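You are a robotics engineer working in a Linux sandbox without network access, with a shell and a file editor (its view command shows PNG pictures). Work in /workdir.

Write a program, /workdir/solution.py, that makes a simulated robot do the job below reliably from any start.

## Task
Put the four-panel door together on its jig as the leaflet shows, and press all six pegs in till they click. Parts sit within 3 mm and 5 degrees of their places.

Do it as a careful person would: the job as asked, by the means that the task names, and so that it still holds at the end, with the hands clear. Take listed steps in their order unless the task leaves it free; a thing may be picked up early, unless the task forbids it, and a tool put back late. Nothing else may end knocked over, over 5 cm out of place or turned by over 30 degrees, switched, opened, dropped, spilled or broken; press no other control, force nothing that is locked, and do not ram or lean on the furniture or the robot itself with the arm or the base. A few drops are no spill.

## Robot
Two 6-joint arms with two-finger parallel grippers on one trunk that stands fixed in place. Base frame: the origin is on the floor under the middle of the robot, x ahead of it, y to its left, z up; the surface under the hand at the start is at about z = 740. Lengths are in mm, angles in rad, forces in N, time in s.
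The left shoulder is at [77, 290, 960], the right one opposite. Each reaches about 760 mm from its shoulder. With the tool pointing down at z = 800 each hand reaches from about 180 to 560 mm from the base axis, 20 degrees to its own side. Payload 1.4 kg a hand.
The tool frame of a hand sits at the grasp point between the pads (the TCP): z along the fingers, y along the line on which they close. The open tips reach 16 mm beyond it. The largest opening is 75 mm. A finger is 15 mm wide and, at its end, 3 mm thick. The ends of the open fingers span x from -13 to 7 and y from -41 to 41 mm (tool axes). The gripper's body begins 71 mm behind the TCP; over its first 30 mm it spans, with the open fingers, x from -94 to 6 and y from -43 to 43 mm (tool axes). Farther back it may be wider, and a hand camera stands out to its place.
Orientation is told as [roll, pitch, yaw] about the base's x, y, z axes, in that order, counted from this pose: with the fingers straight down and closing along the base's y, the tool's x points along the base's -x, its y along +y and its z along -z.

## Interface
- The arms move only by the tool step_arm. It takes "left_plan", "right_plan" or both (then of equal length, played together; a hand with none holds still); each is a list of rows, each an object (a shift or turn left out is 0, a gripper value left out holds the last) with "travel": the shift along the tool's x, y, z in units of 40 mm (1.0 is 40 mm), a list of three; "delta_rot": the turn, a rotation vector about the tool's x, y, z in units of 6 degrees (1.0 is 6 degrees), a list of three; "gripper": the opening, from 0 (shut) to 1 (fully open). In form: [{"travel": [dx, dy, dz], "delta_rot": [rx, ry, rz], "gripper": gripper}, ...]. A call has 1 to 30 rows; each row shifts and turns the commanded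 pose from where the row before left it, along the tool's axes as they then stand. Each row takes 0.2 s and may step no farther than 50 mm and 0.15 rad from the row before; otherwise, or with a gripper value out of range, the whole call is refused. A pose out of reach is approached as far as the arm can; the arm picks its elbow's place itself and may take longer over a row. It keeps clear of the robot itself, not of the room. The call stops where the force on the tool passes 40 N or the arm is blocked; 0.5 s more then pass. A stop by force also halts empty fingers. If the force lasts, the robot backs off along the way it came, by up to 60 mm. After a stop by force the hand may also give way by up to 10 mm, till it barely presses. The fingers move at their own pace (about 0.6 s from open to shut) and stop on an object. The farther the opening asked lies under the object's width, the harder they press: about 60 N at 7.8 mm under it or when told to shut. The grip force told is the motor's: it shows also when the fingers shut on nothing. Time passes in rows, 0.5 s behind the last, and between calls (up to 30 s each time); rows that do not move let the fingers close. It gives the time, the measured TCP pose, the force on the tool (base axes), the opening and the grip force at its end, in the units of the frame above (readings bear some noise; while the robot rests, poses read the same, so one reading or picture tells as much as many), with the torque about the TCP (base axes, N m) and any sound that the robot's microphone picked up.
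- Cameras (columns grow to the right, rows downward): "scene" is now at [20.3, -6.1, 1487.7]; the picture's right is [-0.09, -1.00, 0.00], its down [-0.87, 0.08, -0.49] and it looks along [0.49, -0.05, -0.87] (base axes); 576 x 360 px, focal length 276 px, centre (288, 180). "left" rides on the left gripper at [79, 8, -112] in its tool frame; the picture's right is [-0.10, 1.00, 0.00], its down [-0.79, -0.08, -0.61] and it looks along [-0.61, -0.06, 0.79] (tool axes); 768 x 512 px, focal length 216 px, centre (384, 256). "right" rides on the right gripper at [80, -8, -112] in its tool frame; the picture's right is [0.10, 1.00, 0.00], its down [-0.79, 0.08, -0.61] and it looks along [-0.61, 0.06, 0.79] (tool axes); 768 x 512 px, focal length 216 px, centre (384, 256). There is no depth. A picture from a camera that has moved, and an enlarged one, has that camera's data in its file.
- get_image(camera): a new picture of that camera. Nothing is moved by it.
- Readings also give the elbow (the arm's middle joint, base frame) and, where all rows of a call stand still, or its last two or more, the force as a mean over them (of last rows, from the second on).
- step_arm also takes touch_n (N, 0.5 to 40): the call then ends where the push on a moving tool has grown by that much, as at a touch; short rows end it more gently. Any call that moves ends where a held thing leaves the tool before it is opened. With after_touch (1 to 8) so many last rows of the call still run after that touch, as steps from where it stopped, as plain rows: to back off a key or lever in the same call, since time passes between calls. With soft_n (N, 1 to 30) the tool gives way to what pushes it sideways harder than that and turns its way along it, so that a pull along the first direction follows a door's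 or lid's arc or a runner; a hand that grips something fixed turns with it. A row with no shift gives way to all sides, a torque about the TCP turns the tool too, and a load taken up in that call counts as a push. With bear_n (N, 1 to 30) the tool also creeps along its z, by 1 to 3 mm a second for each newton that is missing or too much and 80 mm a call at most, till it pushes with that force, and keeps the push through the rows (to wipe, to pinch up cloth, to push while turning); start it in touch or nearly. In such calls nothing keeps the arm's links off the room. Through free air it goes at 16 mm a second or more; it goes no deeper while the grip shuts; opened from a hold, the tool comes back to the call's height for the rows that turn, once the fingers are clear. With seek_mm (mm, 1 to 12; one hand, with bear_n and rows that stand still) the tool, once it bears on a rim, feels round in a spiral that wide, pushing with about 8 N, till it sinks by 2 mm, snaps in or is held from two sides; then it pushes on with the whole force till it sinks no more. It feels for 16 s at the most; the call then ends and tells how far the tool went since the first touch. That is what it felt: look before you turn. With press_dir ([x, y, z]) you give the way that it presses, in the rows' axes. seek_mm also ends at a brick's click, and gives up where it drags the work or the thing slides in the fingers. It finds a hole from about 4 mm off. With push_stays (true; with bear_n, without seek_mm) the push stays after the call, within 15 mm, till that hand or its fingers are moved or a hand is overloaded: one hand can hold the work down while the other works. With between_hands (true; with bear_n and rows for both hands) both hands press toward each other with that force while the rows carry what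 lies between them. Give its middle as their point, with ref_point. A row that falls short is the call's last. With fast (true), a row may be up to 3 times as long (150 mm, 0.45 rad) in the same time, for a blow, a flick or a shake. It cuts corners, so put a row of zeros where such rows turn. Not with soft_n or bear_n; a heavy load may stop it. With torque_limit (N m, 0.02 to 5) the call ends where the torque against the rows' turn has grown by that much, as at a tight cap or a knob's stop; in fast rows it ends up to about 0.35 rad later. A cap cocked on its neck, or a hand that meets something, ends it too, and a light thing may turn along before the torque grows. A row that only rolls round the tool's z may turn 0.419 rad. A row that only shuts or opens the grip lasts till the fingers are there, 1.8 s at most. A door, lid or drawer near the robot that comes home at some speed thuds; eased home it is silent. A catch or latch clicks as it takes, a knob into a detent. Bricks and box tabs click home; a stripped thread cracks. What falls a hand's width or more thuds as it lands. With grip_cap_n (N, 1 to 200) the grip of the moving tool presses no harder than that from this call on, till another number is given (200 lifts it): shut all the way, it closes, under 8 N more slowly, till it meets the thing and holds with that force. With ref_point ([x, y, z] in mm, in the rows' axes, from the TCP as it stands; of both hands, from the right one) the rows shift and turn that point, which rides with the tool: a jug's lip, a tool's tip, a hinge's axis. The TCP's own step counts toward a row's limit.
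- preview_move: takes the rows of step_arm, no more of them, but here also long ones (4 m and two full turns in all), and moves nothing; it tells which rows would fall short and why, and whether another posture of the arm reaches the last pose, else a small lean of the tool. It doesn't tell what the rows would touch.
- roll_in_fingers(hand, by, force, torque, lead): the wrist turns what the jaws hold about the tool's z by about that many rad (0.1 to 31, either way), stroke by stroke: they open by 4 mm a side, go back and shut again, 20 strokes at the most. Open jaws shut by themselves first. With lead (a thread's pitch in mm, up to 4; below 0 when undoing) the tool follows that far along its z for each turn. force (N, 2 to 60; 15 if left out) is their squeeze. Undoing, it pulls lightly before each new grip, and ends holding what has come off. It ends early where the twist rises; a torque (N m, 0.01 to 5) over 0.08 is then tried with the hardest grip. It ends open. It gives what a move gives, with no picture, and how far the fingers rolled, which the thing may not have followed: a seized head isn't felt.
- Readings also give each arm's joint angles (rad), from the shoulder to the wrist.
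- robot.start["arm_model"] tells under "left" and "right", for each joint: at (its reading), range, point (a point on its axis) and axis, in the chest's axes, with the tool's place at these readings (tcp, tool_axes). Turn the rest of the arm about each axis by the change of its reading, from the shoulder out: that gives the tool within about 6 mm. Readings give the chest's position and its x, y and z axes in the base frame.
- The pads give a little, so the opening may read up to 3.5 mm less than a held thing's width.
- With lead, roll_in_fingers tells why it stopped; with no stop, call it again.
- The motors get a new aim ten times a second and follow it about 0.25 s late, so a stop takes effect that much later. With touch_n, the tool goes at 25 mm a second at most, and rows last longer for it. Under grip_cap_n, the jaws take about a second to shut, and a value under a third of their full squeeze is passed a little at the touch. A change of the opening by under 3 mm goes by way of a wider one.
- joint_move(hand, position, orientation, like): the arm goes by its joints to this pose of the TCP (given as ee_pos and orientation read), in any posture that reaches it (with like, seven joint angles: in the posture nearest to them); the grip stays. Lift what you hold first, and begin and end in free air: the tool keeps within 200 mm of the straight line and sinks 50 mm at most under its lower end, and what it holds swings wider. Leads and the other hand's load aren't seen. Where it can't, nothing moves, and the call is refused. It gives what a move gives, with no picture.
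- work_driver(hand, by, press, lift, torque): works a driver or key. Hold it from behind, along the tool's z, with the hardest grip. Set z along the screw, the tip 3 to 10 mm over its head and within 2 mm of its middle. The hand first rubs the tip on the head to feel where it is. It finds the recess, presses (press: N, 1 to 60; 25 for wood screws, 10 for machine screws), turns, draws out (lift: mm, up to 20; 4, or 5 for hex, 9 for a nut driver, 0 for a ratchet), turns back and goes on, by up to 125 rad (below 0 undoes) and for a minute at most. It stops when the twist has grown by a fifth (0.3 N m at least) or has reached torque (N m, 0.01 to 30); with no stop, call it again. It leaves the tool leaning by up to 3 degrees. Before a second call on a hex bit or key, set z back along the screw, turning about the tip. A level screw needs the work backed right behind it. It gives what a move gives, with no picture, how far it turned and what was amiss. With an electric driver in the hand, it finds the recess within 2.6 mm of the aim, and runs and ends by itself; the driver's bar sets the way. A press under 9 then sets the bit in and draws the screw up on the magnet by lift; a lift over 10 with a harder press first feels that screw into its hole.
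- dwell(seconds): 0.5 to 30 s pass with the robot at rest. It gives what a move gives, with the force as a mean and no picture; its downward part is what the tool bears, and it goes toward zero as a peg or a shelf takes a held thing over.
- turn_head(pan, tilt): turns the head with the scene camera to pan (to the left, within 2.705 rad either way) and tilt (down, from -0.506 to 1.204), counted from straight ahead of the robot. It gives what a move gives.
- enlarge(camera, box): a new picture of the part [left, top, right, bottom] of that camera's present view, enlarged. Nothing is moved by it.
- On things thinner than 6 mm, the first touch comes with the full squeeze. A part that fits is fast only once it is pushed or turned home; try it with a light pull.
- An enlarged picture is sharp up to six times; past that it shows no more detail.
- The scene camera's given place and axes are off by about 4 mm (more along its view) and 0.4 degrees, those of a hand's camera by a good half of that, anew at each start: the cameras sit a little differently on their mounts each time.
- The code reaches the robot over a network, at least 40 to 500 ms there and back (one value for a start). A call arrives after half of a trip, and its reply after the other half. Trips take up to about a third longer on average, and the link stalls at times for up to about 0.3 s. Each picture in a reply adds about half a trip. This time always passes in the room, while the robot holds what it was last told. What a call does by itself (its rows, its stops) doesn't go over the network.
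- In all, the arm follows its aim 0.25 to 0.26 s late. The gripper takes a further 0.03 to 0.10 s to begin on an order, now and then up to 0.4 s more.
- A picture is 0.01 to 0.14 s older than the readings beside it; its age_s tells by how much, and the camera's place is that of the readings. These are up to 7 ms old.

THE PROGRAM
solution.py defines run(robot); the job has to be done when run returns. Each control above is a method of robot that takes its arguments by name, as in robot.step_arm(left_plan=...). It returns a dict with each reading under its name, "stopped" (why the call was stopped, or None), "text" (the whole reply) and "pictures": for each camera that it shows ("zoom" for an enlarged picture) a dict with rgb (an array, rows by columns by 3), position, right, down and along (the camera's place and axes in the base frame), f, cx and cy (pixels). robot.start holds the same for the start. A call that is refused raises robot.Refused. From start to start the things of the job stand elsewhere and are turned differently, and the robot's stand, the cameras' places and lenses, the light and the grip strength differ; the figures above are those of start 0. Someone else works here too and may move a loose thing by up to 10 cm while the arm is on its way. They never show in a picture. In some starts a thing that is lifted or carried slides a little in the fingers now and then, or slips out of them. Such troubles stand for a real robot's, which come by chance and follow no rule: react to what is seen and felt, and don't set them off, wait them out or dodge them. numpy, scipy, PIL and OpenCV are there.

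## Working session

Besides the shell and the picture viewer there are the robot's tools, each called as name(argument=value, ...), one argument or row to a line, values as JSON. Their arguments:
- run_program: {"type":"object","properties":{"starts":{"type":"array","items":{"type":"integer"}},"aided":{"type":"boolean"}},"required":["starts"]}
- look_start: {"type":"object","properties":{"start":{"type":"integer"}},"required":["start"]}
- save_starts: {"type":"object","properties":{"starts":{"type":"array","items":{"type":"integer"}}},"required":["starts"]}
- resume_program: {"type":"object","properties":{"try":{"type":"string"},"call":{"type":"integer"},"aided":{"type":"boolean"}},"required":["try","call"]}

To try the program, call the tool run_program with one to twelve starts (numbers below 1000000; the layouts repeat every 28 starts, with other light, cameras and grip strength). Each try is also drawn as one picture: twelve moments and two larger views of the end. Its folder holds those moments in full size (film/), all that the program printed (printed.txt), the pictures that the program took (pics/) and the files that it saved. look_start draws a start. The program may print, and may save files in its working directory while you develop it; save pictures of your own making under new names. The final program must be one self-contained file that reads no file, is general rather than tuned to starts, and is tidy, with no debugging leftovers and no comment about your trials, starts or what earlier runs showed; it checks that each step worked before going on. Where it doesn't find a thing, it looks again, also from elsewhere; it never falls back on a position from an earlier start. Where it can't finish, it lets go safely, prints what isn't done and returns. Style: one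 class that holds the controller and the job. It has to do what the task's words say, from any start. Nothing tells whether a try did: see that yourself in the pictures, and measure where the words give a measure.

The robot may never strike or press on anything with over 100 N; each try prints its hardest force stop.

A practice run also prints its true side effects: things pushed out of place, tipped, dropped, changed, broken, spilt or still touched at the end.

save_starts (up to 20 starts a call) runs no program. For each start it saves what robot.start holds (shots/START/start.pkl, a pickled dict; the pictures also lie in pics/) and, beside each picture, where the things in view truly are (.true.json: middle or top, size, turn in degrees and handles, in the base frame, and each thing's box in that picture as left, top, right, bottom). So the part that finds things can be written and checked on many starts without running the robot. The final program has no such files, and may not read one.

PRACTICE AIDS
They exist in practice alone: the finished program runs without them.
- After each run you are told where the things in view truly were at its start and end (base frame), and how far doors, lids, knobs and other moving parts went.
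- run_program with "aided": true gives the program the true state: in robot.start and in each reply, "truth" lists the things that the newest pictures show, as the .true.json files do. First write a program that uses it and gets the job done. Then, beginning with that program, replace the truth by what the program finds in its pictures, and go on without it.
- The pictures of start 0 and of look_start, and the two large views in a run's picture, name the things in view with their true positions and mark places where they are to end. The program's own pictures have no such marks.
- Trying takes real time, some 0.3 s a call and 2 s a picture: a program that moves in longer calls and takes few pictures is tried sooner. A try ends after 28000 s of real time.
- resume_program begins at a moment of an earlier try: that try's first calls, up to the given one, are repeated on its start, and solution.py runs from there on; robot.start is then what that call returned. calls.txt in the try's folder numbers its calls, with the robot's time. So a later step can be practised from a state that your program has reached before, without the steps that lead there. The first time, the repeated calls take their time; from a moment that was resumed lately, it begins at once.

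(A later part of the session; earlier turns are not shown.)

```bash
cd /workdir && grep -E "chart|stroked|SETBACK|=====" runs/051_start2027/log.txt | cut -c1-90 | awk '{printf "%s ; ", $0} END {print ""}' | sed 's/chart //g; s/False/F/g; s/True/T/g; s/stroked/S/g' | cut -c1-6000
```

```text
[27] ===== rail ; [54] ===== rail ; [80] ===== rail ; [80] left F 3.4 ; [96] S [677.2 468.2] 70 [21.2 -2. ] 0 ; [112] S [665.9 539.7] 31 [ 7.4 -2.3] -4 ; [138] ===== panel ; [166] ===== panel ; [195] ===== muntin ; [223] ===== muntin ; [264] ===== panel ; [264] right F 1.5 ; [281] S [ 630.1 -354.8] 55 [-8.6 16.8] 2 ; [309] ===== panel ; [309] left T 15.5 ; [309] right T 7.0 ; [343] S [735.6 -44.2] 148 [0. 0.] 0 ; [359] S [730.  -58.7] 145 [-0.  40.4] -13 ; [375] S [741.8 -91.7] 118 [18.6 23.2] -39 ; [391] S [ 745.1 -104.7] 98 [14.8 -3. ] -22 ; [407] S [744.9 -86.2] 92 [-1.1  3.1] -3 ; [423] S [745.3 -77.9] 82 [-0.9 -4.7] 0 ; [439] S [750.6 -71.2] 72 [ 4.3 -5.7] 0 ; [455] S [751.2 -73.1] 72 [ 8.8 12.5] 23 ; [461] left T 21.1 ; [461] right T 13.1 ; [461] left T 11.7 ; [461] right T 13.1 ; [481] S [751.2 -73.1] 72 [0. 0.] 0 ; [497] S [ 709.9 -115.9] 54 [-3.3  6.5] -2 ; [503] right F inf ; [503] left T 29.6 ; [503] right T 10.7 ; [503] right F 11.2 ; [503] left T 12.9 ; [503] right T 10.7 ; [523] S [ 709.9 -115.9] 54 [0. 0.] 0 ; [539] S [ 706.5 -122.6] 49 [ 3.2 25.8] -25 ; [555] S [ 710.9 -118.6] 57 [ 1.1 -3.1] -3 ; [561] right F inf ; [561] left T 29.2 ; [561] right T 12.3 ; [561] right F 11.2 ; [561] left T 12.3 ; [561] right T 12.3 ; [577] S [ 709.9 -115.7] 54 [-1.7 -6.5] 15 ; [577] right F inf ; [577] left T 29.4 ; [577] right T 12.7 ; [577] right F 11.0 ; [577] left T 12.7 ; [577] right T 12.7 ; [593] S [ 708.8 -115.9] 46 [-2.1 -8.7] 9 ; [593] right F inf ; [593] left T inf ; [593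] right T 13.2 ; [593] right F 11.1 ; [593] left T 13.2 ; [593] right T 13.2 ; [609] S [ 713.7 -112.7] 36 [ 3.3 -3.9] 2 ; [609] right F inf ; [609] left T 25.3 ; [609] right T 12.0 ; [609] right F 10.5 ; [609] left T 11.9 ; [609] right T 12.0 ; [625] S [ 722.5 -110. ] 40 [-2.1 -1.9] -4 ; [625] right F inf ; [625] left T 20.3 ; [625] right T 11.8 ; [625] right F 10.7 ; [625] left T 10.2 ; [625] right T 11.8 ; [643] S [ 722.5 -110. ] 40 [0. 0.] 0 ; [659] S [ 712.5 -126.7] 57 [-5.6  2. ] 0 ; [665] right F inf ; [665] left T 30.1 ; [665] right T 11.4 ; [665] right F 10.3 ; [665] left T 11.6 ; [665] right T 11.4 ; [682] S [ 716.3 -118.4] 40 [ 3.  -1.1] 1 ; [682] SETBACK the panel can't be gripped the right way ; [690] right F inf ; [690] left T 29.4 ; [690] right T 12.1 ; [690] right F 11.0 ; [690] left T 11.1 ; [690] right T 12.1 ; [706] S [ 728.1 -113.1] 26 [-2.2 -0.1] -13 ; [706] right F inf ; [706] left T 24.5 ; [706] right T 11.0 ; [706] right F 9.4 ; [722] S [ 733.2 -111.1] 19 [-1.9 -0.4] 5 ; [722] right F inf ; [722] left T 19.1 ; [722] right T 10.3 ; [722] right F 11.7 ; [722] left T 9.8 ; [741] S [ 733.2 -111.1] 19 [0. 0.] 0 ; [757] S [ 718.4 -160.7] 6 [  1.3 -10.4] -18 ; [763] right F inf ; [763] left T 28.8 ; [763] right T 8.3 ; [783] S [ 718.4 -160.7] 6 [0. 0.] 0 ; [799] S [ 704.  -195.4] 164 [ 6. 28.] 22 ; [815] S [ 672.3 -217. ] 108 [ 8.  32.1] -17 ; [849] ===== stile ; [911] ===== ('peg', 9.3, 112.0) ; [935] ===== ('peg', 9.3, 0) ; [958] ===== ('peg', 9.3, -112.0) ; [983] ===== ('peg', -120.7, 112.0) ; [1008] ===== ('peg', -120.7, 0) ; [1037] ===== ('peg', -120.7, -112.0) ; 
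```

run_program(
  starts=[2042,2043,2044,2045,2046,2047,2048,2049,2050,2051,2052,2053],
)

```text
start 2042: the program ran to its end; ended at 1296 s after 735 calls; force stops 0; side effects: none; picture: runs/052_start2042/film.png
truly, at the start (base frame, mm): end rail middle [495.0, 263.0, 749.0], turned -80.0 degrees; lock rail middle [457.0, 486.0, 749.0], turned 85.0 degrees; end rail middle [489.0, 336.0, 749.0], turned -92.0 degrees; short muntin middle [293.0, -271.0, 749.0], turned 9.0 degrees; raised panel middle [464.0, -298.0, 749.0], turned 95.0 degrees; raised panel middle [580.0, -486.0, 749.0], turned 176.0 degrees; short muntin middle [618.0, -246.0, 749.0], turned 29.0 degrees; raised panel middle [424.0, -493.0, 749.0], turned -112.0 degrees; raised panel middle [564.0, -401.0, 749.0], turned -4.0 degrees; loose door stile middle [534.0, 194.0, 749.0], turned -177.0 degrees; walnut peg middle [406.0, -194.0, 761.0], turned -90.0 degrees; walnut peg middle [442.0, -194.0, 761.0], turned -90.0 degrees; walnut peg middle [478.0, -194.0, 761.0], turned -90.0 degrees; door jig middle [497.0, 0.0, 756.0], turned -90.0 degrees
truly, at the end (base frame, mm): end rail middle [500.0, -113.0, 758.0], turned 91.0 degrees; lock rail middle [500.0, -1.0, 758.0], turned 91.0 degrees; end rail middle [500.0, 111.0, 758.0], turned -89.0 degrees; short muntin middle [501.0, 55.0, 758.0], turned -90.0 degrees; raised panel middle [469.0, -57.0, 758.0], turned -90.0 degrees; raised panel middle [467.0, 55.0, 758.0], turned -89.0 degrees; short muntin middle [501.0, -57.0, 758.0], turned 90.0 degrees; raised panel middle [533.0, 56.0, 758.0], turned 91.0 degrees; raised panel middle [534.0, -56.0, 758.0], turned 90.0 degrees; loose door stile middle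 [428.0, -2.0, 758.0], turned -90.0 degrees; walnut peg middle [565.0, 112.0, 769.0], turned -59.0 degrees; walnut peg middle [435.0, -114.0, 769.0], turned -79.0 degrees; walnut peg middle [435.0, -2.0, 769.0], turned -66.0 degrees; walnut peg middle [435.0, 110.0, 769.0], turned -56.0 degrees; walnut peg middle [565.0, -112.0, 769.0], turned 96.0 degrees; walnut peg middle [565.0, 0.0, 769.0], turned -71.0 degrees
truly, parts that move: right pull-out support slides from 0 (shut) to 260 (open) mm: 0 at the start, 0 to 0 on the way, 0 at the end
Setback: the rail slipped out of the right hand
Setback: the panel slipped out of the right hand
Setback: the panel isn't where it was
Setback: the peg slipped out of the right hand
Setback: the peg slipped out of the right hand
The door is together and pegged.

start 2043: the program ran to its end; ended at 1389 s after 766 calls; force stops 0; side effects: none; picture: runs/052_start2043/film.png
truly, at the start (base frame, mm): end rail middle [504.0, 170.0, 749.0], turned -92.0 degrees; lock rail middle [457.0, 103.0, 749.0], turned -87.0 degrees; end rail middle [400.0, 410.0, 749.0], turned -118.0 degrees; short muntin middle [332.0, -399.0, 749.0], turned 88.0 degrees; raised panel middle [529.0, -370.0, 749.0], turned 12.0 degrees; raised panel middle [613.0, -484.0, 749.0], turned 155.0 degrees; short muntin middle [757.0, -223.0, 749.0], turned -111.0 degrees; raised panel middle [388.0, -564.0, 749.0], turned 122.0 degrees; raised panel middle [558.0, -628.0, 749.0], turned -133.0 degrees; loose door stile middle [383.0, 265.0, 749.0], turned -20.0 degrees; walnut peg middle [406.0, -294.0, 761.0], turned -90.0 degrees; walnut peg middle [442.0, -294.0, 761.0], turned -90.0 degrees; walnut peg middle [478.0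, -294.0, 761.0], turned -90.0 degrees; walnut peg middle [514.0, -294.0, 761.0], turned -90.0 degrees; walnut peg middle [550.0, -294.0, 761.0], turned -90.0 degrees; walnut peg middle [586.0, -294.0, 761.0], turned -90.0 degrees
truly, at the end (base frame, mm): end rail middle [500.0, 12.0, 758.0], turned -90.0 degrees; lock rail middle [500.0, -100.0, 758.0], turned -90.0 degrees; end rail middle [500.0, -212.0, 758.0], turned 90.0 degrees; short muntin middle [501.0, -45.0, 758.0], turned -90.0 degrees; raised panel middle [534.0, -157.0, 758.0], turned 90.0 degrees; raised panel middle [468.0, -45.0, 758.0], turned -90.0 degrees; short muntin middle [501.0, -157.0, 758.0], turned 90.0 degrees; raised panel middle [533.0, -45.0, 758.0], turned -90.0 degrees; raised panel middle [469.0, -157.0, 758.0], turned -90.0 degrees; loose door stile middle [428.0, -101.0, 758.0], turned -90.0 degrees; walnut peg middle [435.0, -213.0, 769.0], turned -78.0 degrees; walnut peg middle [435.0, -101.0, 769.0], turned -63.0 degrees; walnut peg middle [435.0, 11.0, 769.0], turned -52.0 degrees; walnut peg middle [565.0, -212.0, 769.0], turned -81.0 degrees; walnut peg middle [565.0, -100.0, 769.0], turned -69.0 degrees; walnut peg middle [565.0, 12.0, 769.0], turned -60.0 degrees
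truly, parts that move: right pull-out support slides from 0 (shut) to 260 (open) mm: 0 at the start, 0 to 0 on the way, 0 at the end
The door is together and pegged.

start 2044: the program ran to its end; ended at 1427 s after 751 calls; force stops 0; side effects: none; picture: runs/052_start2044/film.png
truly, at the start (base frame, mm): end rail middle [548.0, 275.0, 749.0], turned -92.0 degrees; lock rail middle [536.0, 481.0, 749.0], turned 36.0 degrees; end rail middle [492.0, 341.0, 749.0], turned -97.0 degrees; short muntin middle [692.0, -32.0, 749.0], turned 122.0 degrees; raised panel middle [233.0, -219.0, 749.0], turned 17.0 degrees; raised panel middle [598.0, -354.0, 749.0], turned -12.0 degrees; short muntin middle [457.0, -273.0, 749.0], turned -28.0 degrees; raised panel middle [303.0, -329.0, 749.0], turned 56.0 degrees; raised panel middle [614.0, -509.0, 749.0], turned 23.0 degrees; loose door stile middle [511.0, 199.0, 749.0], turned 180.0 degrees; walnut peg middle [406.0, -194.0, 761.0], turned -90.0 degrees; walnut peg middle [442.0, -194.0, 761.0], turned -90.0 degrees; walnut peg middle [478.0, -194.0, 761.0], turned -90.0 degrees; walnut peg middle [514.0, -194.0, 761.0], turned -90.0 degrees; door jig middle [497.0, 0.0, 756.0], turned -90.0 degrees
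truly, at the end (base frame, mm): end rail middle [500.0, -113.0, 758.0], turned 91.0 degrees; lock rail middle [500.0, -1.0, 758.0], turned 91.0 degrees; end rail middle [500.0, 111.0, 758.0], turned -89.0 degrees; short muntin middle [501.0, 55.0, 758.0], turned -90.0 degrees; raised panel middle [469.0, -58.0, 758.0], turned 90.0 degrees; raised panel middle [533.0, 56.0, 758.0], turned 90.0 degrees; short muntin middle [501.0, -57.0, 758.0], turned 90.0 degrees; raised panel middle [534.0, -56.0, 758.0], turned 90.0 degrees; raised panel middle [467.0, 54.0, 758.0], turned 90.0 degrees; loose door stile middle [428.0, -2.0, 758.0], turned -90.0 degrees; walnut peg middle [435.0, -114.0, 769.0], turned -80.0 degrees; walnut peg middle [435.0, -2.0, 769.0], turned -66.0 degrees; walnut peg middle [435.0, 110.0, 769.0], turned -56.0 degrees; walnut peg middle [565.0, -112.0, 769.0], turned -83.0 degrees; walnut peg middle [565.0, 0.0, 769.0], turned -72.0 degrees; walnut peg middle [565.0, 112.0, 769.0], turned -76.0 degrees
Setback: the door stays out of square
Setback: the door stays out of square
Setback: the door stays out of square
The door is together and pegged.

start 2045: the program ran to its end; ended at 1110 s after 660 calls; force stops 0; side effects: none; picture: runs/052_start2045/film.png
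truly, at the start (base frame, mm): end rail middle [486.0, 219.0, 749.0], turned 81.0 degrees; lock rail middle [290.0, 337.0, 749.0], turned -123.0 degrees; end rail middle [568.0, 284.0, 749.0], turned 94.0 degrees; short muntin middle [422.0, -498.0, 749.0], turned -12.0 degrees; raised panel middle [502.0, -408.0, 749.0], turned -5.0 degrees; raised panel middle [622.0, -303.0, 749.0], turned 14.0 degrees; short muntin middle [671.0, -64.0, 749.0], turned 80.0 degrees; raised panel middle [353.0, -377.0, 749.0], turned -69.0 degrees; raised panel middle [656.0, -540.0, 749.0], turned 28.0 degrees; loose door stile middle [511.0, 149.0, 749.0], turned 180.0 degrees; walnut peg middle [406.0, -244.0, 761.0], turned -90.0 degrees; walnut peg middle [442.0, -244.0, 761.0], turned -90.0 degrees; walnut peg middle [478.0, -244.0, 761.0], turned -90.0 degrees; walnut peg middle [514.0, -244.0, 761.0], turned -90.0 degrees; door jig middle [496.0, -50.0, 756.0], turned -90.0 degrees
truly, at the end (base frame, mm): end rail middle [500.0, 62.0, 758.0], turned -90.0 degrees; lock rail middle [500.0, -50.0, 758.0], turned 90.0 degrees; end rail middle [499.0, -162.0, 758.0], turned 90.0 degrees; short muntin middle [501.0, -107.0, 758.0], turned 90.0 degrees; raised panel middle [533.0, -107.0, 758.0], turned 90.0 degrees; raised panel middle [469.0, 5.0, 758.0], turned 90.0 degrees; short muntin middle [501.0, 5.0, 758.0], turned -90.0 degrees; raised panel middle [534.0, 5.0, 758.0], turned 90.0 degrees; raised panel middle [468.0, -107.0, 758.0], turned 90.0 degrees; loose door stile middle [427.0, -50.0, 758.0], turned -90.0 degrees; walnut peg middle [434.0, -162.0, 769.0], turned -80.0 degrees; walnut peg middle [434.0, -50.0, 769.0], turned -65.0 degrees; walnut peg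 middle [435.0, 62.0, 769.0], turned -55.0 degrees; walnut peg middle [565.0, -162.0, 769.0], turned -82.0 degrees; walnut peg middle [565.0, -50.0, 769.0], turned -72.0 degrees; walnut peg middle [565.0, 62.0, 769.0], turned -62.0 degrees
Setback: the rail isn't where it was
The door is together and pegged.

start 2046: the program ran to its end; ended at 1051 s after 633 calls; force stops 0; side effects: none; picture: runs/052_start2046/film.png
truly, at the start (base frame, mm): end rail middle [548.0, 261.0, 749.0], turned 81.0 degrees; lock rail middle [600.0, 466.0, 749.0], turned -145.0 degrees; end rail middle [587.0, 343.0, 749.0], turned -86.0 degrees; short muntin middle [268.0, -243.0, 749.0], turned -50.0 degrees; raised panel middle [366.0, -361.0, 749.0], turned -162.0 degrees; raised panel middle [620.0, -344.0, 749.0], turned 14.0 degrees; short muntin middle [460.0, -292.0, 749.0], turned -3.0 degrees; raised panel middle [427.0, -473.0, 749.0], turned -111.0 degrees; raised panel middle [611.0, -490.0, 749.0], turned 128.0 degrees; loose door stile middle [542.0, 184.0, 749.0], turned 179.0 degrees; walnut peg middle [406.0, -194.0, 761.0], turned -90.0 degrees; walnut peg middle [442.0, -194.0, 761.0], turned -90.0 degrees; walnut peg middle [478.0, -194.0, 761.0], turned -90.0 degrees; walnut peg middle [514.0, -194.0, 761.0], turned -90.0 degrees; walnut peg middle [550.0, -194.0, 761.0], turned -90.0 degrees; walnut peg middle [586.0, -194.0, 761.0], turned -90.0 degrees
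truly, at the end (base frame, mm): end rail middle [500.0, -113.0, 758.0], turned 90.0 degrees; lock rail middle [500.0, -1.0, 758.0], turned -90.0 degrees; end rail middle [500.0, 111.0, 758.0], turned -90.0 degrees; short muntin middle [501.0, 55.0, 758.0], turned 91.0 degrees; raised panel middle [534.0, -57.0, 758.0], turned -90.0 degrees; raised panel middle [467.0, 55.0, 758.0], turned 90.0 degrees; short muntin middle [501.0, -57.0, 758.0], turned 90.0 degrees; raised panel middle [533.0, 55.0, 758.0], turned 91.0 degrees; raised panel middle [468.0, -57.0, 758.0], turned -90.0 degrees; loose door stile middle [428.0, 0.0, 758.0], turned -90.0 degrees; walnut peg middle [565.0, 112.0, 769.0], turned -109.0 degrees; walnut peg middle [435.0, -112.0, 769.0], turned -79.0 degrees; walnut peg middle [435.0, 0.0, 769.0], turned -65.0 degrees; walnut peg middle [434.0, 112.0, 769.0], turned -56.0 degrees; walnut peg middle [565.0, -112.0, 769.0], turned -83.0 degrees; walnut peg middle [565.0, 0.0, 769.0], turned -71.0 degrees
Setback: the rail slipped out of the left hand
Setback: the peg slipped out of the left hand
Setback: a peg is lost from sight
The door is together and pegged.

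start 2047: the program ran to its end; ended at 1254 s after 769 calls; force stops 0; side effects: none; picture: runs/052_start2047/film.png
truly, at the start (base frame, mm): end rail middle [583.0, 276.0, 749.0], turned -91.0 degrees; lock rail middle [383.0, 416.0, 749.0], turned -96.0 degrees; end rail middle [344.0, 340.0, 749.0], turned 90.0 degrees; short muntin middle [703.0, -68.0, 749.0], turned -67.0 degrees; raised panel middle [297.0, -326.0, 749.0], turned -112.0 degrees; raised panel middle [623.0, -256.0, 749.0], turned 178.0 degrees; short muntin middle [319.0, -160.0, 749.0], turned -107.0 degrees; raised panel middle [524.0, -379.0, 749.0], turned -109.0 degrees; raised panel middle [610.0, -498.0, 749.0], turned -169.0 degrees; loose door stile middle [404.0, 205.0, 749.0], turned 3.0 degrees; walnut peg middle [406.0, -194.0, 761.0], turned -90.0 degrees; walnut peg middle [442.0, -194.0, 761.0], turned -90.0 degrees; walnut peg middle [478.0, -194.0, 761.0], turned -90.0 degrees; walnut peg middle [514.0, -194.0, 761.0], turned -90.0 degrees; walnut peg middle [550.0, -194.0, 761.0], turned -90.0 degrees; door jig middle [497.0, 0.0, 756.0], turned -90.0 degrees
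truly, at the end (base frame, mm): end rail middle [500.0, 111.0, 758.0], turned -90.0 degrees; lock rail middle [500.0, -1.0, 758.0], turned -90.0 degrees; end rail middle [500.0, -113.0, 758.0], turned 90.0 degrees; short muntin middle [501.0, -57.0, 758.0], turned -90.0 degrees; raised panel middle [534.0, -57.0, 758.0], turned -90.0 degrees; raised panel middle [467.0, 55.0, 758.0], turned -90.0 degrees; short muntin middle [500.0, 55.0, 758.0], turned -90.0 degrees; raised panel middle [532.0, 55.0, 758.0], turned -90.0 degrees; raised panel middle [469.0, -57.0, 758.0], turned -90.0 degrees; loose door stile middle [428.0, 0.0, 758.0], turned -90.0 degrees; walnut peg middle [565.0, 112.0, 769.0], turned -57.0 degrees; walnut peg middle [434.0, -112.0, 769.0], turned -79.0 degrees; walnut peg middle [435.0, 0.0, 769.0], turned -66.0 degrees; walnut peg middle [435.0, 112.0, 769.0], turned -56.0 degrees; walnut peg middle [565.0, -112.0, 769.0], turned -84.0 degrees; walnut peg middle [565.0, 0.0, 769.0], turned -72.0 degrees
Setback: the panel slipped out of the right hand
Setback: the muntin slipped out of the right hand
Setback: the stile slipped out of the left hand
The door is together and pegged.

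start 2048: the program ran to its end; ended at 1009 s after 601 calls; force stops 0; side effects: none; picture: runs/052_start2048/film.png
truly, at the start (base frame, mm): end rail middle [505.0, 265.0, 749.0], turned -89.0 degrees; lock rail middle [480.0, 437.0, 749.0], turned -107.0 degrees; end rail middle [442.0, 348.0, 749.0], turned -97.0 degrees; short muntin middle [564.0, -362.0, 749.0], turned -111.0 degrees; raised panel middle [459.0, -348.0, 749.0], turned 35.0 degrees; raised panel middle [642.0, -237.0, 749.0], turned 86.0 degrees; short muntin middle [486.0, -265.0, 749.0], turned 10.0 degrees; raised panel middle [454.0, -515.0, 749.0], turned 27.0 degrees; raised panel middle [664.0, -490.0, 749.0], turned 90.0 degrees; loose door stile middle [511.0, 211.0, 749.0], turned 179.0 degrees; walnut peg middle [406.0, -194.0, 761.0], turned -90.0 degrees; walnut peg middle [442.0, -194.0, 761.0], turned -90.0 degrees; walnut peg middle [478.0, -194.0, 761.0], turned -90.0 degrees; walnut peg middle [514.0, -194.0, 761.0], turned -90.0 degrees; door jig middle [497.0, 0.0, 756.0], turned -90.0 degrees
truly, at the end (base frame, mm): end rail middle [499.0, -112.0, 758.0], turned 90.0 degrees; lock rail middle [500.0, 0.0, 758.0], turned -90.0 degrees; end rail middle [500.0, 112.0, 758.0], turned -90.0 degrees; short muntin middle [501.0, 56.0, 758.0], turned -90.0 degrees; raised panel middle [534.0, 55.0, 758.0], turned 90.0 degrees; raised panel middle [468.0, 56.0, 758.0], turned 90.0 degrees; short muntin middle [501.0, -56.0, 758.0], turned 90.0 degrees; raised panel middle [534.0, -57.0, 758.0], turned 90.0 degrees; raised panel middle [468.0, -56.0, 758.0], turned -90.0 degrees; loose door stile middle [427.0, 0.0, 758.0], turned -90.0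 degrees; walnut peg middle [565.0, 112.0, 769.0], turned -60.0 degrees; walnut peg middle [434.0, -112.0, 769.0], turned -79.0 degrees; walnut peg middle [434.0, 0.0, 769.0], turned -66.0 degrees; walnut peg middle [435.0, 112.0, 769.0], turned -56.0 degrees; walnut peg middle [565.0, -112.0, 769.0], turned -82.0 degrees; walnut peg middle [565.0, 0.0, 769.0], turned -71.0 degrees
The door is together and pegged.

start 2049: the program ran to its end; ended at 1585 s after 768 calls; force stops 0; side effects: none; picture: runs/052_start2049/film.png
truly, at the start (base frame, mm): end rail middle [526.0, 265.0, 749.0], turned 97.0 degrees; lock rail middle [314.0, 350.0, 749.0], turned -14.0 degrees; end rail middle [516.0, 338.0, 749.0], turned -91.0 degrees; short muntin middle [507.0, -246.0, 749.0], turned -30.0 degrees; raised panel middle [489.0, -344.0, 749.0], turned 4.0 degrees; raised panel middle [274.0, -337.0, 749.0], turned -135.0 degrees; short muntin middle [293.0, -110.0, 749.0], turned -60.0 degrees; raised panel middle [523.0, -521.0, 749.0], turned -4.0 degrees; raised panel middle [738.0, -99.0, 749.0], turned 86.0 degrees; loose door stile middle [511.0, 199.0, 749.0], turned 180.0 degrees; walnut peg middle [406.0, -194.0, 761.0], turned -90.0 degrees; walnut peg middle [442.0, -194.0, 761.0], turned -90.0 degrees; walnut peg middle [478.0, -194.0, 761.0], turned -90.0 degrees; walnut peg middle [514.0, -194.0, 761.0], turned -90.0 degrees; walnut peg middle [550.0, -194.0, 761.0], turned -90.0 degrees; walnut peg middle [586.0, -194.0, 761.0], turned -90.0 degrees
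truly, at the end (base frame, mm): end rail middle [502.0, -111.0, 758.0], turned 90.0 degrees; lock rail middle [501.0, 0.0, 758.0], turned -91.0 degrees; end rail middle [501.0, 112.0, 758.0], turned -91.0 degrees; short muntin middle [503.0, -55.0, 758.0], turned 90.0 degrees; raised panel middle [535.0, -56.0, 758.0], turned 90.0 degrees; raised panel middle [470.0, -55.0, 758.0], turned -90.0 degrees; short muntin middle [502.0, 57.0, 758.0], turned -90.0 degrees; raised panel middle [535.0, 56.0, 758.0], turned 90.0 degrees; raised panel middle [470.0, 57.0, 758.0], turned 90.0 degrees; loose door stile middle [429.0, 1.0, 758.0], turned -90.0 degrees; walnut peg middle [436.0, -111.0, 769.0], turned -81.0 degrees; walnut peg middle [436.0, 1.0, 769.0], turned -67.0 degrees; walnut peg middle [436.0, 113.0, 769.0], turned -58.0 degrees; walnut peg middle [567.0, -112.0, 769.0], turned -83.0 degrees; walnut peg middle [567.0, 0.0, 769.0], turned -72.0 degrees; walnut peg middle [567.0, 112.0, 769.0], turned -74.0 degrees
truly, parts that move: right pull-out support slides from 0 (shut) to 260 (open) mm: 0 at the start, 0 to 0 on the way, 0 at the end
Setback: the stile slipped out of the right hand
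Setback: the stile slipped out of the left hand
Setback: the panel slipped out of the right hand
Setback: the stile doesn't go onto the tenons
Setback: the fingers missed the stile
The door is together and pegged.

start 2050: the program ran to its end; ended at 971 s after 542 calls; force stops 0; side effects: none; picture: runs/052_start2050/film.png
truly, at the start (base frame, mm): end rail middle [505.0, 265.0, 749.0], turned -89.0 degrees; lock rail middle [524.0, 438.0, 749.0], turned -134.0 degrees; end rail middle [476.0, 336.0, 749.0], turned 88.0 degrees; short muntin middle [311.0, -164.0, 749.0], turned 117.0 degrees; raised panel middle [384.0, -324.0, 749.0], turned -21.0 degrees; raised panel middle [501.0, -329.0, 749.0], turned -10.0 degrees; short muntin middle [505.0, -263.0, 749.0], turned -180.0 degrees; raised panel middle [436.0, -475.0, 749.0], turned 48.0 degrees; raised panel middle [562.0, -454.0, 749.0], turned -143.0 degrees; loose door stile middle [432.0, 208.0, 749.0], turned -180.0 degrees; walnut peg middle [406.0, -194.0, 761.0], turned -90.0 degrees; walnut peg middle [442.0, -194.0, 761.0], turned -90.0 degrees; walnut peg middle [478.0, -194.0, 761.0], turned -90.0 degrees; walnut peg middle [514.0, -194.0, 761.0], turned -90.0 degrees; walnut peg middle [550.0, -194.0, 761.0], turned -90.0 degrees; walnut peg middle [586.0, -194.0, 761.0], turned -90.0 degrees
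truly, at the end (base frame, mm): end rail middle [500.0, 111.0, 758.0], turned -90.0 degrees; lock rail middle [500.0, -1.0, 758.0], turned -90.0 degrees; end rail middle [499.0, -113.0, 758.0], turned 90.0 degrees; short muntin middle [501.0, 55.0, 758.0], turned 90.0 degrees; raised panel middle [534.0, -57.0, 758.0], turned 90.0 degrees; raised panel middle [468.0, -57.0, 758.0], turned 90.0 degrees; short muntin middle [501.0, -57.0, 758.0], turned -90.0 degrees; raised panel middle [533.0, 55.0, 758.0], turned 90.0 degrees; raised panel middle [468.0, 55.0, 758.0], turned -90.0 degrees; loose door stile middle [428.0, -1.0, 758.0], turned -90.0 degrees; walnut peg middle [434.0, -113.0, 769.0], turned -80.0 degrees; walnut peg middle [435.0, -1.0, 769.0], turned -67.0 degrees; walnut peg middle [435.0, 111.0, 769.0], turned -57.0 degrees; walnut peg middle [565.0, -112.0, 769.0], turned -83.0 degrees; walnut peg middle [565.0, 0.0, 769.0], turned -72.0 degrees; walnut peg middle [565.0, 112.0, 769.0], turned -77.0 degrees
Setback: the panel isn't where it was
The door is together and pegged.

start 2051: the program ran to its end; ended at 1105 s after 628 calls; force stops 0; side effects: none; picture: runs/052_start2051/film.png
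truly, at the start (base frame, mm): end rail middle [523.0, 260.0, 749.0], turned -88.0 degrees; lock rail middle [520.0, 461.0, 749.0], turned 98.0 degrees; end rail middle [461.0, 357.0, 749.0], turned 100.0 degrees; short muntin middle [431.0, -432.0, 749.0], turned 157.0 degrees; raised panel middle [232.0, -228.0, 749.0], turned 7.0 degrees; raised panel middle [319.0, -348.0, 749.0], turned -174.0 degrees; short muntin middle [680.0, -11.0, 749.0], turned 80.0 degrees; raised panel middle [452.0, -311.0, 749.0], turned 108.0 degrees; raised panel middle [586.0, -437.0, 749.0], turned -116.0 degrees; loose door stile middle [494.0, 192.0, 749.0], turned -177.0 degrees; walnut peg middle [406.0, -194.0, 761.0], turned -90.0 degrees; walnut peg middle [442.0, -194.0, 761.0], turned -90.0 degrees; walnut peg middle [478.0, -194.0, 761.0], turned -90.0 degrees; walnut peg middle [514.0, -194.0, 761.0], turned -90.0 degrees; walnut peg middle [550.0, -194.0, 761.0], turned -90.0 degrees; walnut peg middle [586.0, -194.0, 761.0], turned -90.0 degrees
truly, at the end (base frame, mm): end rail middle [500.0, 112.0, 758.0], turned -90.0 degrees; lock rail middle [500.0, 0.0, 758.0], turned 90.0 degrees; end rail middle [500.0, -113.0, 758.0], turned 90.0 degrees; short muntin middle [501.0, -57.0, 758.0], turned -90.0 degrees; raised panel middle [469.0, -57.0, 758.0], turned 90.0 degrees; raised panel middle [533.0, 55.0, 758.0], turned -90.0 degrees; short muntin middle [501.0, 55.0, 758.0], turned 90.0 degrees; raised panel middle [534.0, -57.0, 758.0], turned -90.0 degrees; raised panel middle [468.0, 55.0, 758.0], turned -90.0 degrees; loose door stile middle [427.0, 0.0, 758.0], turned -90.0 degrees; walnut peg middle [565.0, 112.0, 769.0], turned -62.0 degrees; walnut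 peg middle [434.0, -112.0, 769.0], turned -79.0 degrees; walnut peg middle [434.0, 0.0, 769.0], turned -66.0 degrees; walnut peg middle [434.0, 112.0, 769.0], turned -56.0 degrees; walnut peg middle [565.0, -112.0, 769.0], turned -82.0 degrees; walnut peg middle [565.0, 0.0, 769.0], turned -71.0 degrees
The door is together and pegged.

start 2052: the program ran to its end; ended at 862 s after 560 calls; force stops 0; side effects: none; picture: runs/052_start2052/film.png
truly, at the start (base frame, mm): end rail middle [499.0, 371.0, 749.0], turned -87.0 degrees; lock rail middle [332.0, 586.0, 749.0], turned 135.0 degrees; end rail middle [449.0, 455.0, 749.0], turned -84.0 degrees; short muntin middle [598.0, -324.0, 749.0], turned 37.0 degrees; raised panel middle [216.0, -12.0, 749.0], turned 62.0 degrees; raised panel middle [601.0, -239.0, 749.0], turned -178.0 degrees; short muntin middle [466.0, -177.0, 749.0], turned 170.0 degrees; raised panel middle [324.0, -264.0, 749.0], turned -97.0 degrees; raised panel middle [465.0, -387.0, 749.0], turned -138.0 degrees; loose door stile middle [482.0, 302.0, 749.0], turned 180.0 degrees; walnut peg middle [406.0, -94.0, 761.0], turned -90.0 degrees; walnut peg middle [442.0, -94.0, 761.0], turned -90.0 degrees; walnut peg middle [478.0, -94.0, 761.0], turned -90.0 degrees; walnut peg middle [514.0, -94.0, 761.0], turned -90.0 degrees; walnut peg middle [550.0, -94.0, 761.0], turned -90.0 degrees; walnut peg middle [586.0, -94.0, 761.0], turned -90.0 degrees
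truly, at the end (base frame, mm): end rail middle [500.0, 211.0, 758.0], turned -90.0 degrees; lock rail middle [500.0, 99.0, 758.0], turned 90.0 degrees; end rail middle [500.0, -13.0, 758.0], turned 90.0 degrees; short muntin middle [501.0, 155.0, 758.0], turned 90.0 degrees; raised panel middle [468.0, 155.0, 758.0], turned 90.0 degrees; raised panel middle [533.0, 155.0, 758.0], turned -90.0 degrees; short muntin middle [501.0, 43.0, 758.0], turned -90.0 degrees; raised panel middle [469.0, 43.0, 758.0], turned -90.0 degrees; raised panel middle [534.0, 43.0, 758.0], turned -90.0 degrees; loose door stile middle [427.0, 99.0, 758.0], turned -90.0 degrees; walnut peg middle [565.0, 212.0, 769.0], turned -51.0 degrees; walnut peg middle [565.0, 100.0, 769.0], turned -66.0 degrees; walnut peg middle [434.0, -13.0, 769.0], turned -79.0 degrees; walnut peg middle [434.0, 99.0, 769.0], turned -67.0 degrees; walnut peg middle [435.0, 211.0, 769.0], turned -52.0 degrees; walnut peg middle [565.0, -12.0, 769.0], turned -80.0 degrees
Setback: the panel isn't where it was
The door is together and pegged.

start 2053: the program ran to its end; ended at 1120 s after 617 calls; force stops 0; side effects: none; picture: runs/052_start2053/film.png
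truly, at the start (base frame, mm): end rail middle [500.0, 262.0, 749.0], turned -86.0 degrees; lock rail middle [501.0, 425.0, 749.0], turned -84.0 degrees; end rail middle [514.0, 324.0, 749.0], turned -85.0 degrees; short muntin middle [669.0, -36.0, 749.0], turned 44.0 degrees; raised panel middle [593.0, -338.0, 749.0], turned -172.0 degrees; raised panel middle [284.0, -234.0, 749.0], turned 19.0 degrees; short muntin middle [270.0, -15.0, 749.0], turned -56.0 degrees; raised panel middle [421.0, -469.0, 749.0], turned -119.0 degrees; raised panel middle [621.0, -460.0, 749.0], turned 5.0 degrees; loose door stile middle [479.0, 193.0, 749.0], turned 179.0 degrees; walnut peg middle [406.0, -194.0, 761.0], turned -90.0 degrees; walnut peg middle [442.0, -194.0, 761.0], turned -90.0 degrees; walnut peg middle [478.0, -194.0, 761.0], turned -90.0 degrees; walnut peg middle [514.0, -194.0, 761.0], turned -90.0 degrees; walnut peg middle [550.0, -194.0, 761.0], turned -90.0 degrees; walnut peg middle [586.0, -194.0, 761.0], turned -90.0 degrees
truly, at the end (base frame, mm): end rail middle [500.0, -113.0, 758.0], turned 90.0 degrees; lock rail middle [500.0, -1.0, 758.0], turned -89.0 degrees; end rail middle [500.0, 111.0, 758.0], turned -89.0 degrees; short muntin middle [501.0, -57.0, 758.0], turned 90.0 degrees; raised panel middle [533.0, 56.0, 758.0], turned -90.0 degrees; raised panel middle [469.0, -57.0, 758.0], turned 90.0 degrees; short muntin middle [500.0, 55.0, 758.0], turned -90.0 degrees; raised panel middle [534.0, -56.0, 758.0], turned 90.0 degrees; raised panel middle [467.0, 55.0, 758.0], turned 90.0 degrees; loose door stile middle [428.0, -2.0, 758.0], turned -90.0 degrees; walnut peg middle [435.0, -114.0, 769.0], turned -80.0 degrees; walnut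 peg middle [435.0, -2.0, 769.0], turned -67.0 degrees; walnut peg middle [435.0, 110.0, 769.0], turned -57.0 degrees; walnut peg middle [565.0, -112.0, 769.0], turned -83.0 degrees; walnut peg middle [565.0, 0.0, 769.0], turned -72.0 degrees; walnut peg middle [565.0, 112.0, 769.0], turned -76.0 degrees
Setback: the rail slipped out of the right hand
The door is together and pegged.
```

View /workdir/runs/052_start2044/film.png

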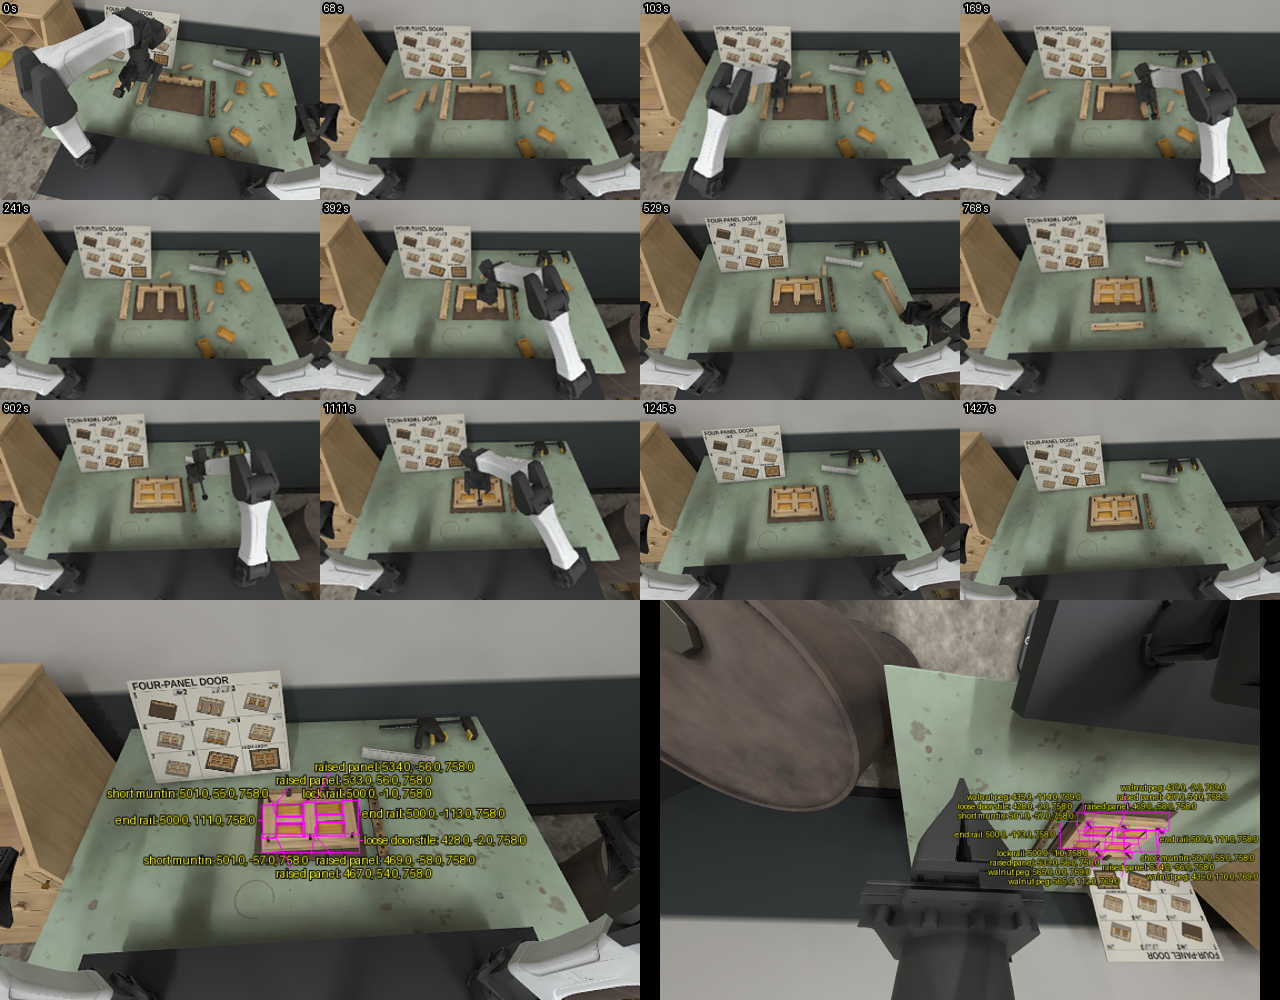

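View /workdir/runs/052_start2049/film.png

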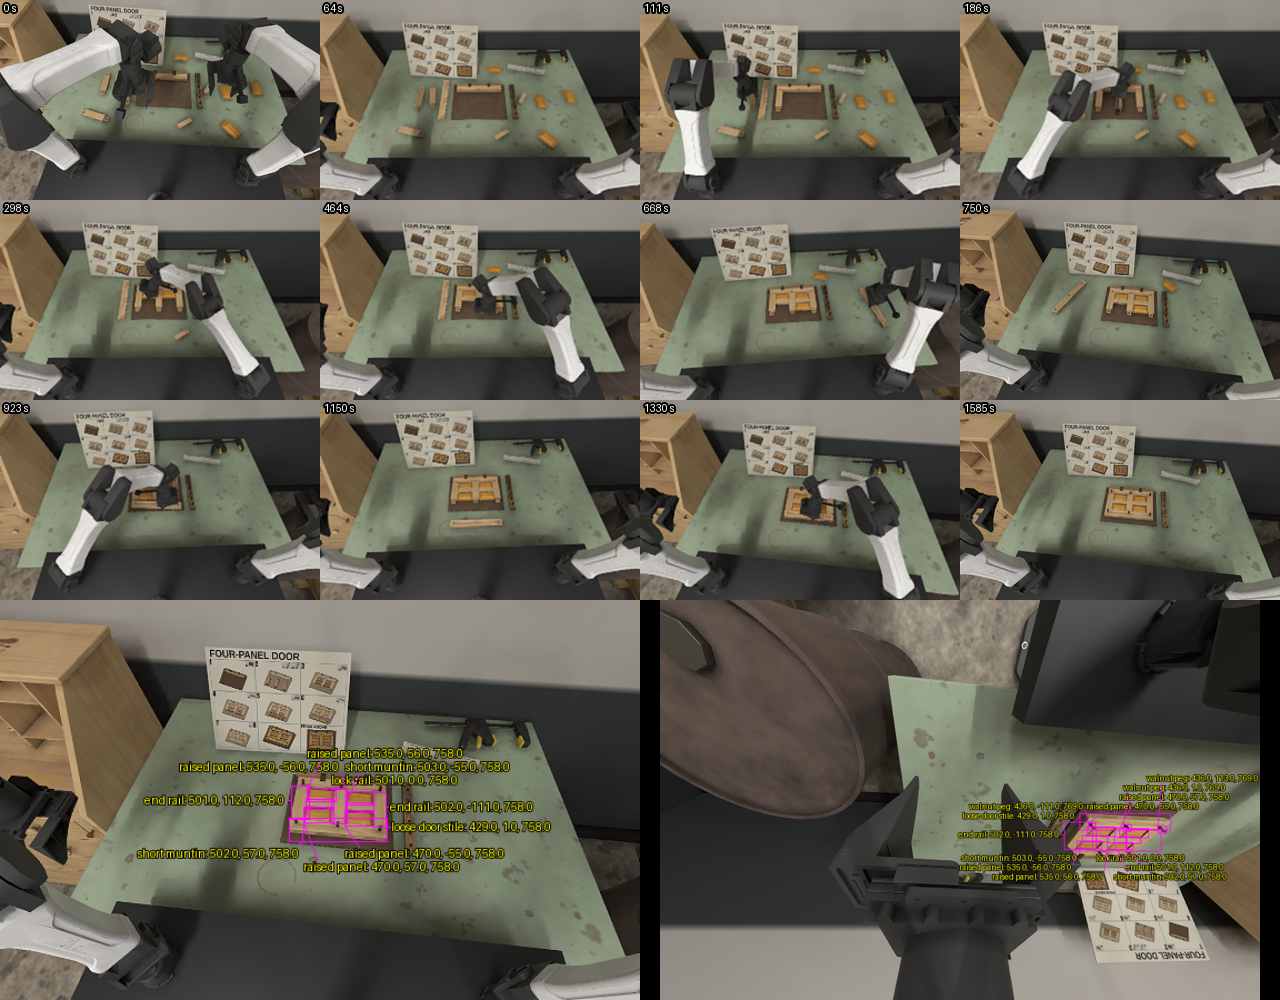

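```bash
cd /workdir && cmp solution.py runs/052_start2053/solution.py && echo same && grep -c "slipped" runs/052_start*/printed.txt | tr '\n' ' '; cat runs/052_start*/printed.txt | grep -E "Setback|Stopped|together" | sed -E 's/(left|right) hand/hand/' | sort | uniq -c
```

```text
same
runs/052_start2042/printed.txt:4 runs/052_start2043/printed.txt:0 runs/052_start2044/printed.txt:0 runs/052_start2045/printed.txt:0 runs/052_start2046/printed.txt:2 runs/052_start2047/printed.txt:3 runs/052_start2048/printed.txt:0 runs/052_start2049/printed.txt:3 runs/052_start2050/printed.txt:0 runs/052_start2051/printed.txt:0 runs/052_start2052/printed.txt:0 runs/052_start2053/printed.txt:1       1 Setback: a peg is lost from sight
      3 Setback: the door stays out of square
      1 Setback: the fingers missed the stile
      1 Setback: the muntin slipped out of the hand
      3 Setback: the panel isn't where it was
      3 Setback: the panel slipped out of the hand
      3 Setback: the peg slipped out of the hand
      1 Setback: the rail isn't where it was
      3 Setback: the rail slipped out of the hand
      1 Setback: the stile doesn't go onto the tenons
      3 Setback: the stile slipped out of the hand
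     12 The door is together and pegged.
```

```bash
cd /workdir && cmp solution.py final_052.py && echo "identical to tested build" && python3 -m py_compile solution.py && echo compiled && wc -l solution.py && grep -nE "^class |^def run|open\(|np\.load|pickle|imread|imwrite|\.save\(" solution.py | head -30; grep -niE "start [0-9]|trial|debug|earlier run|layout" solution.py | head
```

```text
identical to tested build
compiled
2194 solution.py
82:class Setback(Exception):
256:class DoorAssembly:
1344:    def lay_open(self, part):
1365:                    self.lay_open(handy[0])
2135:            self.lay_open(max(parts, key=lambda t: t.pose[2, 3]))
2193:def run(robot):
```

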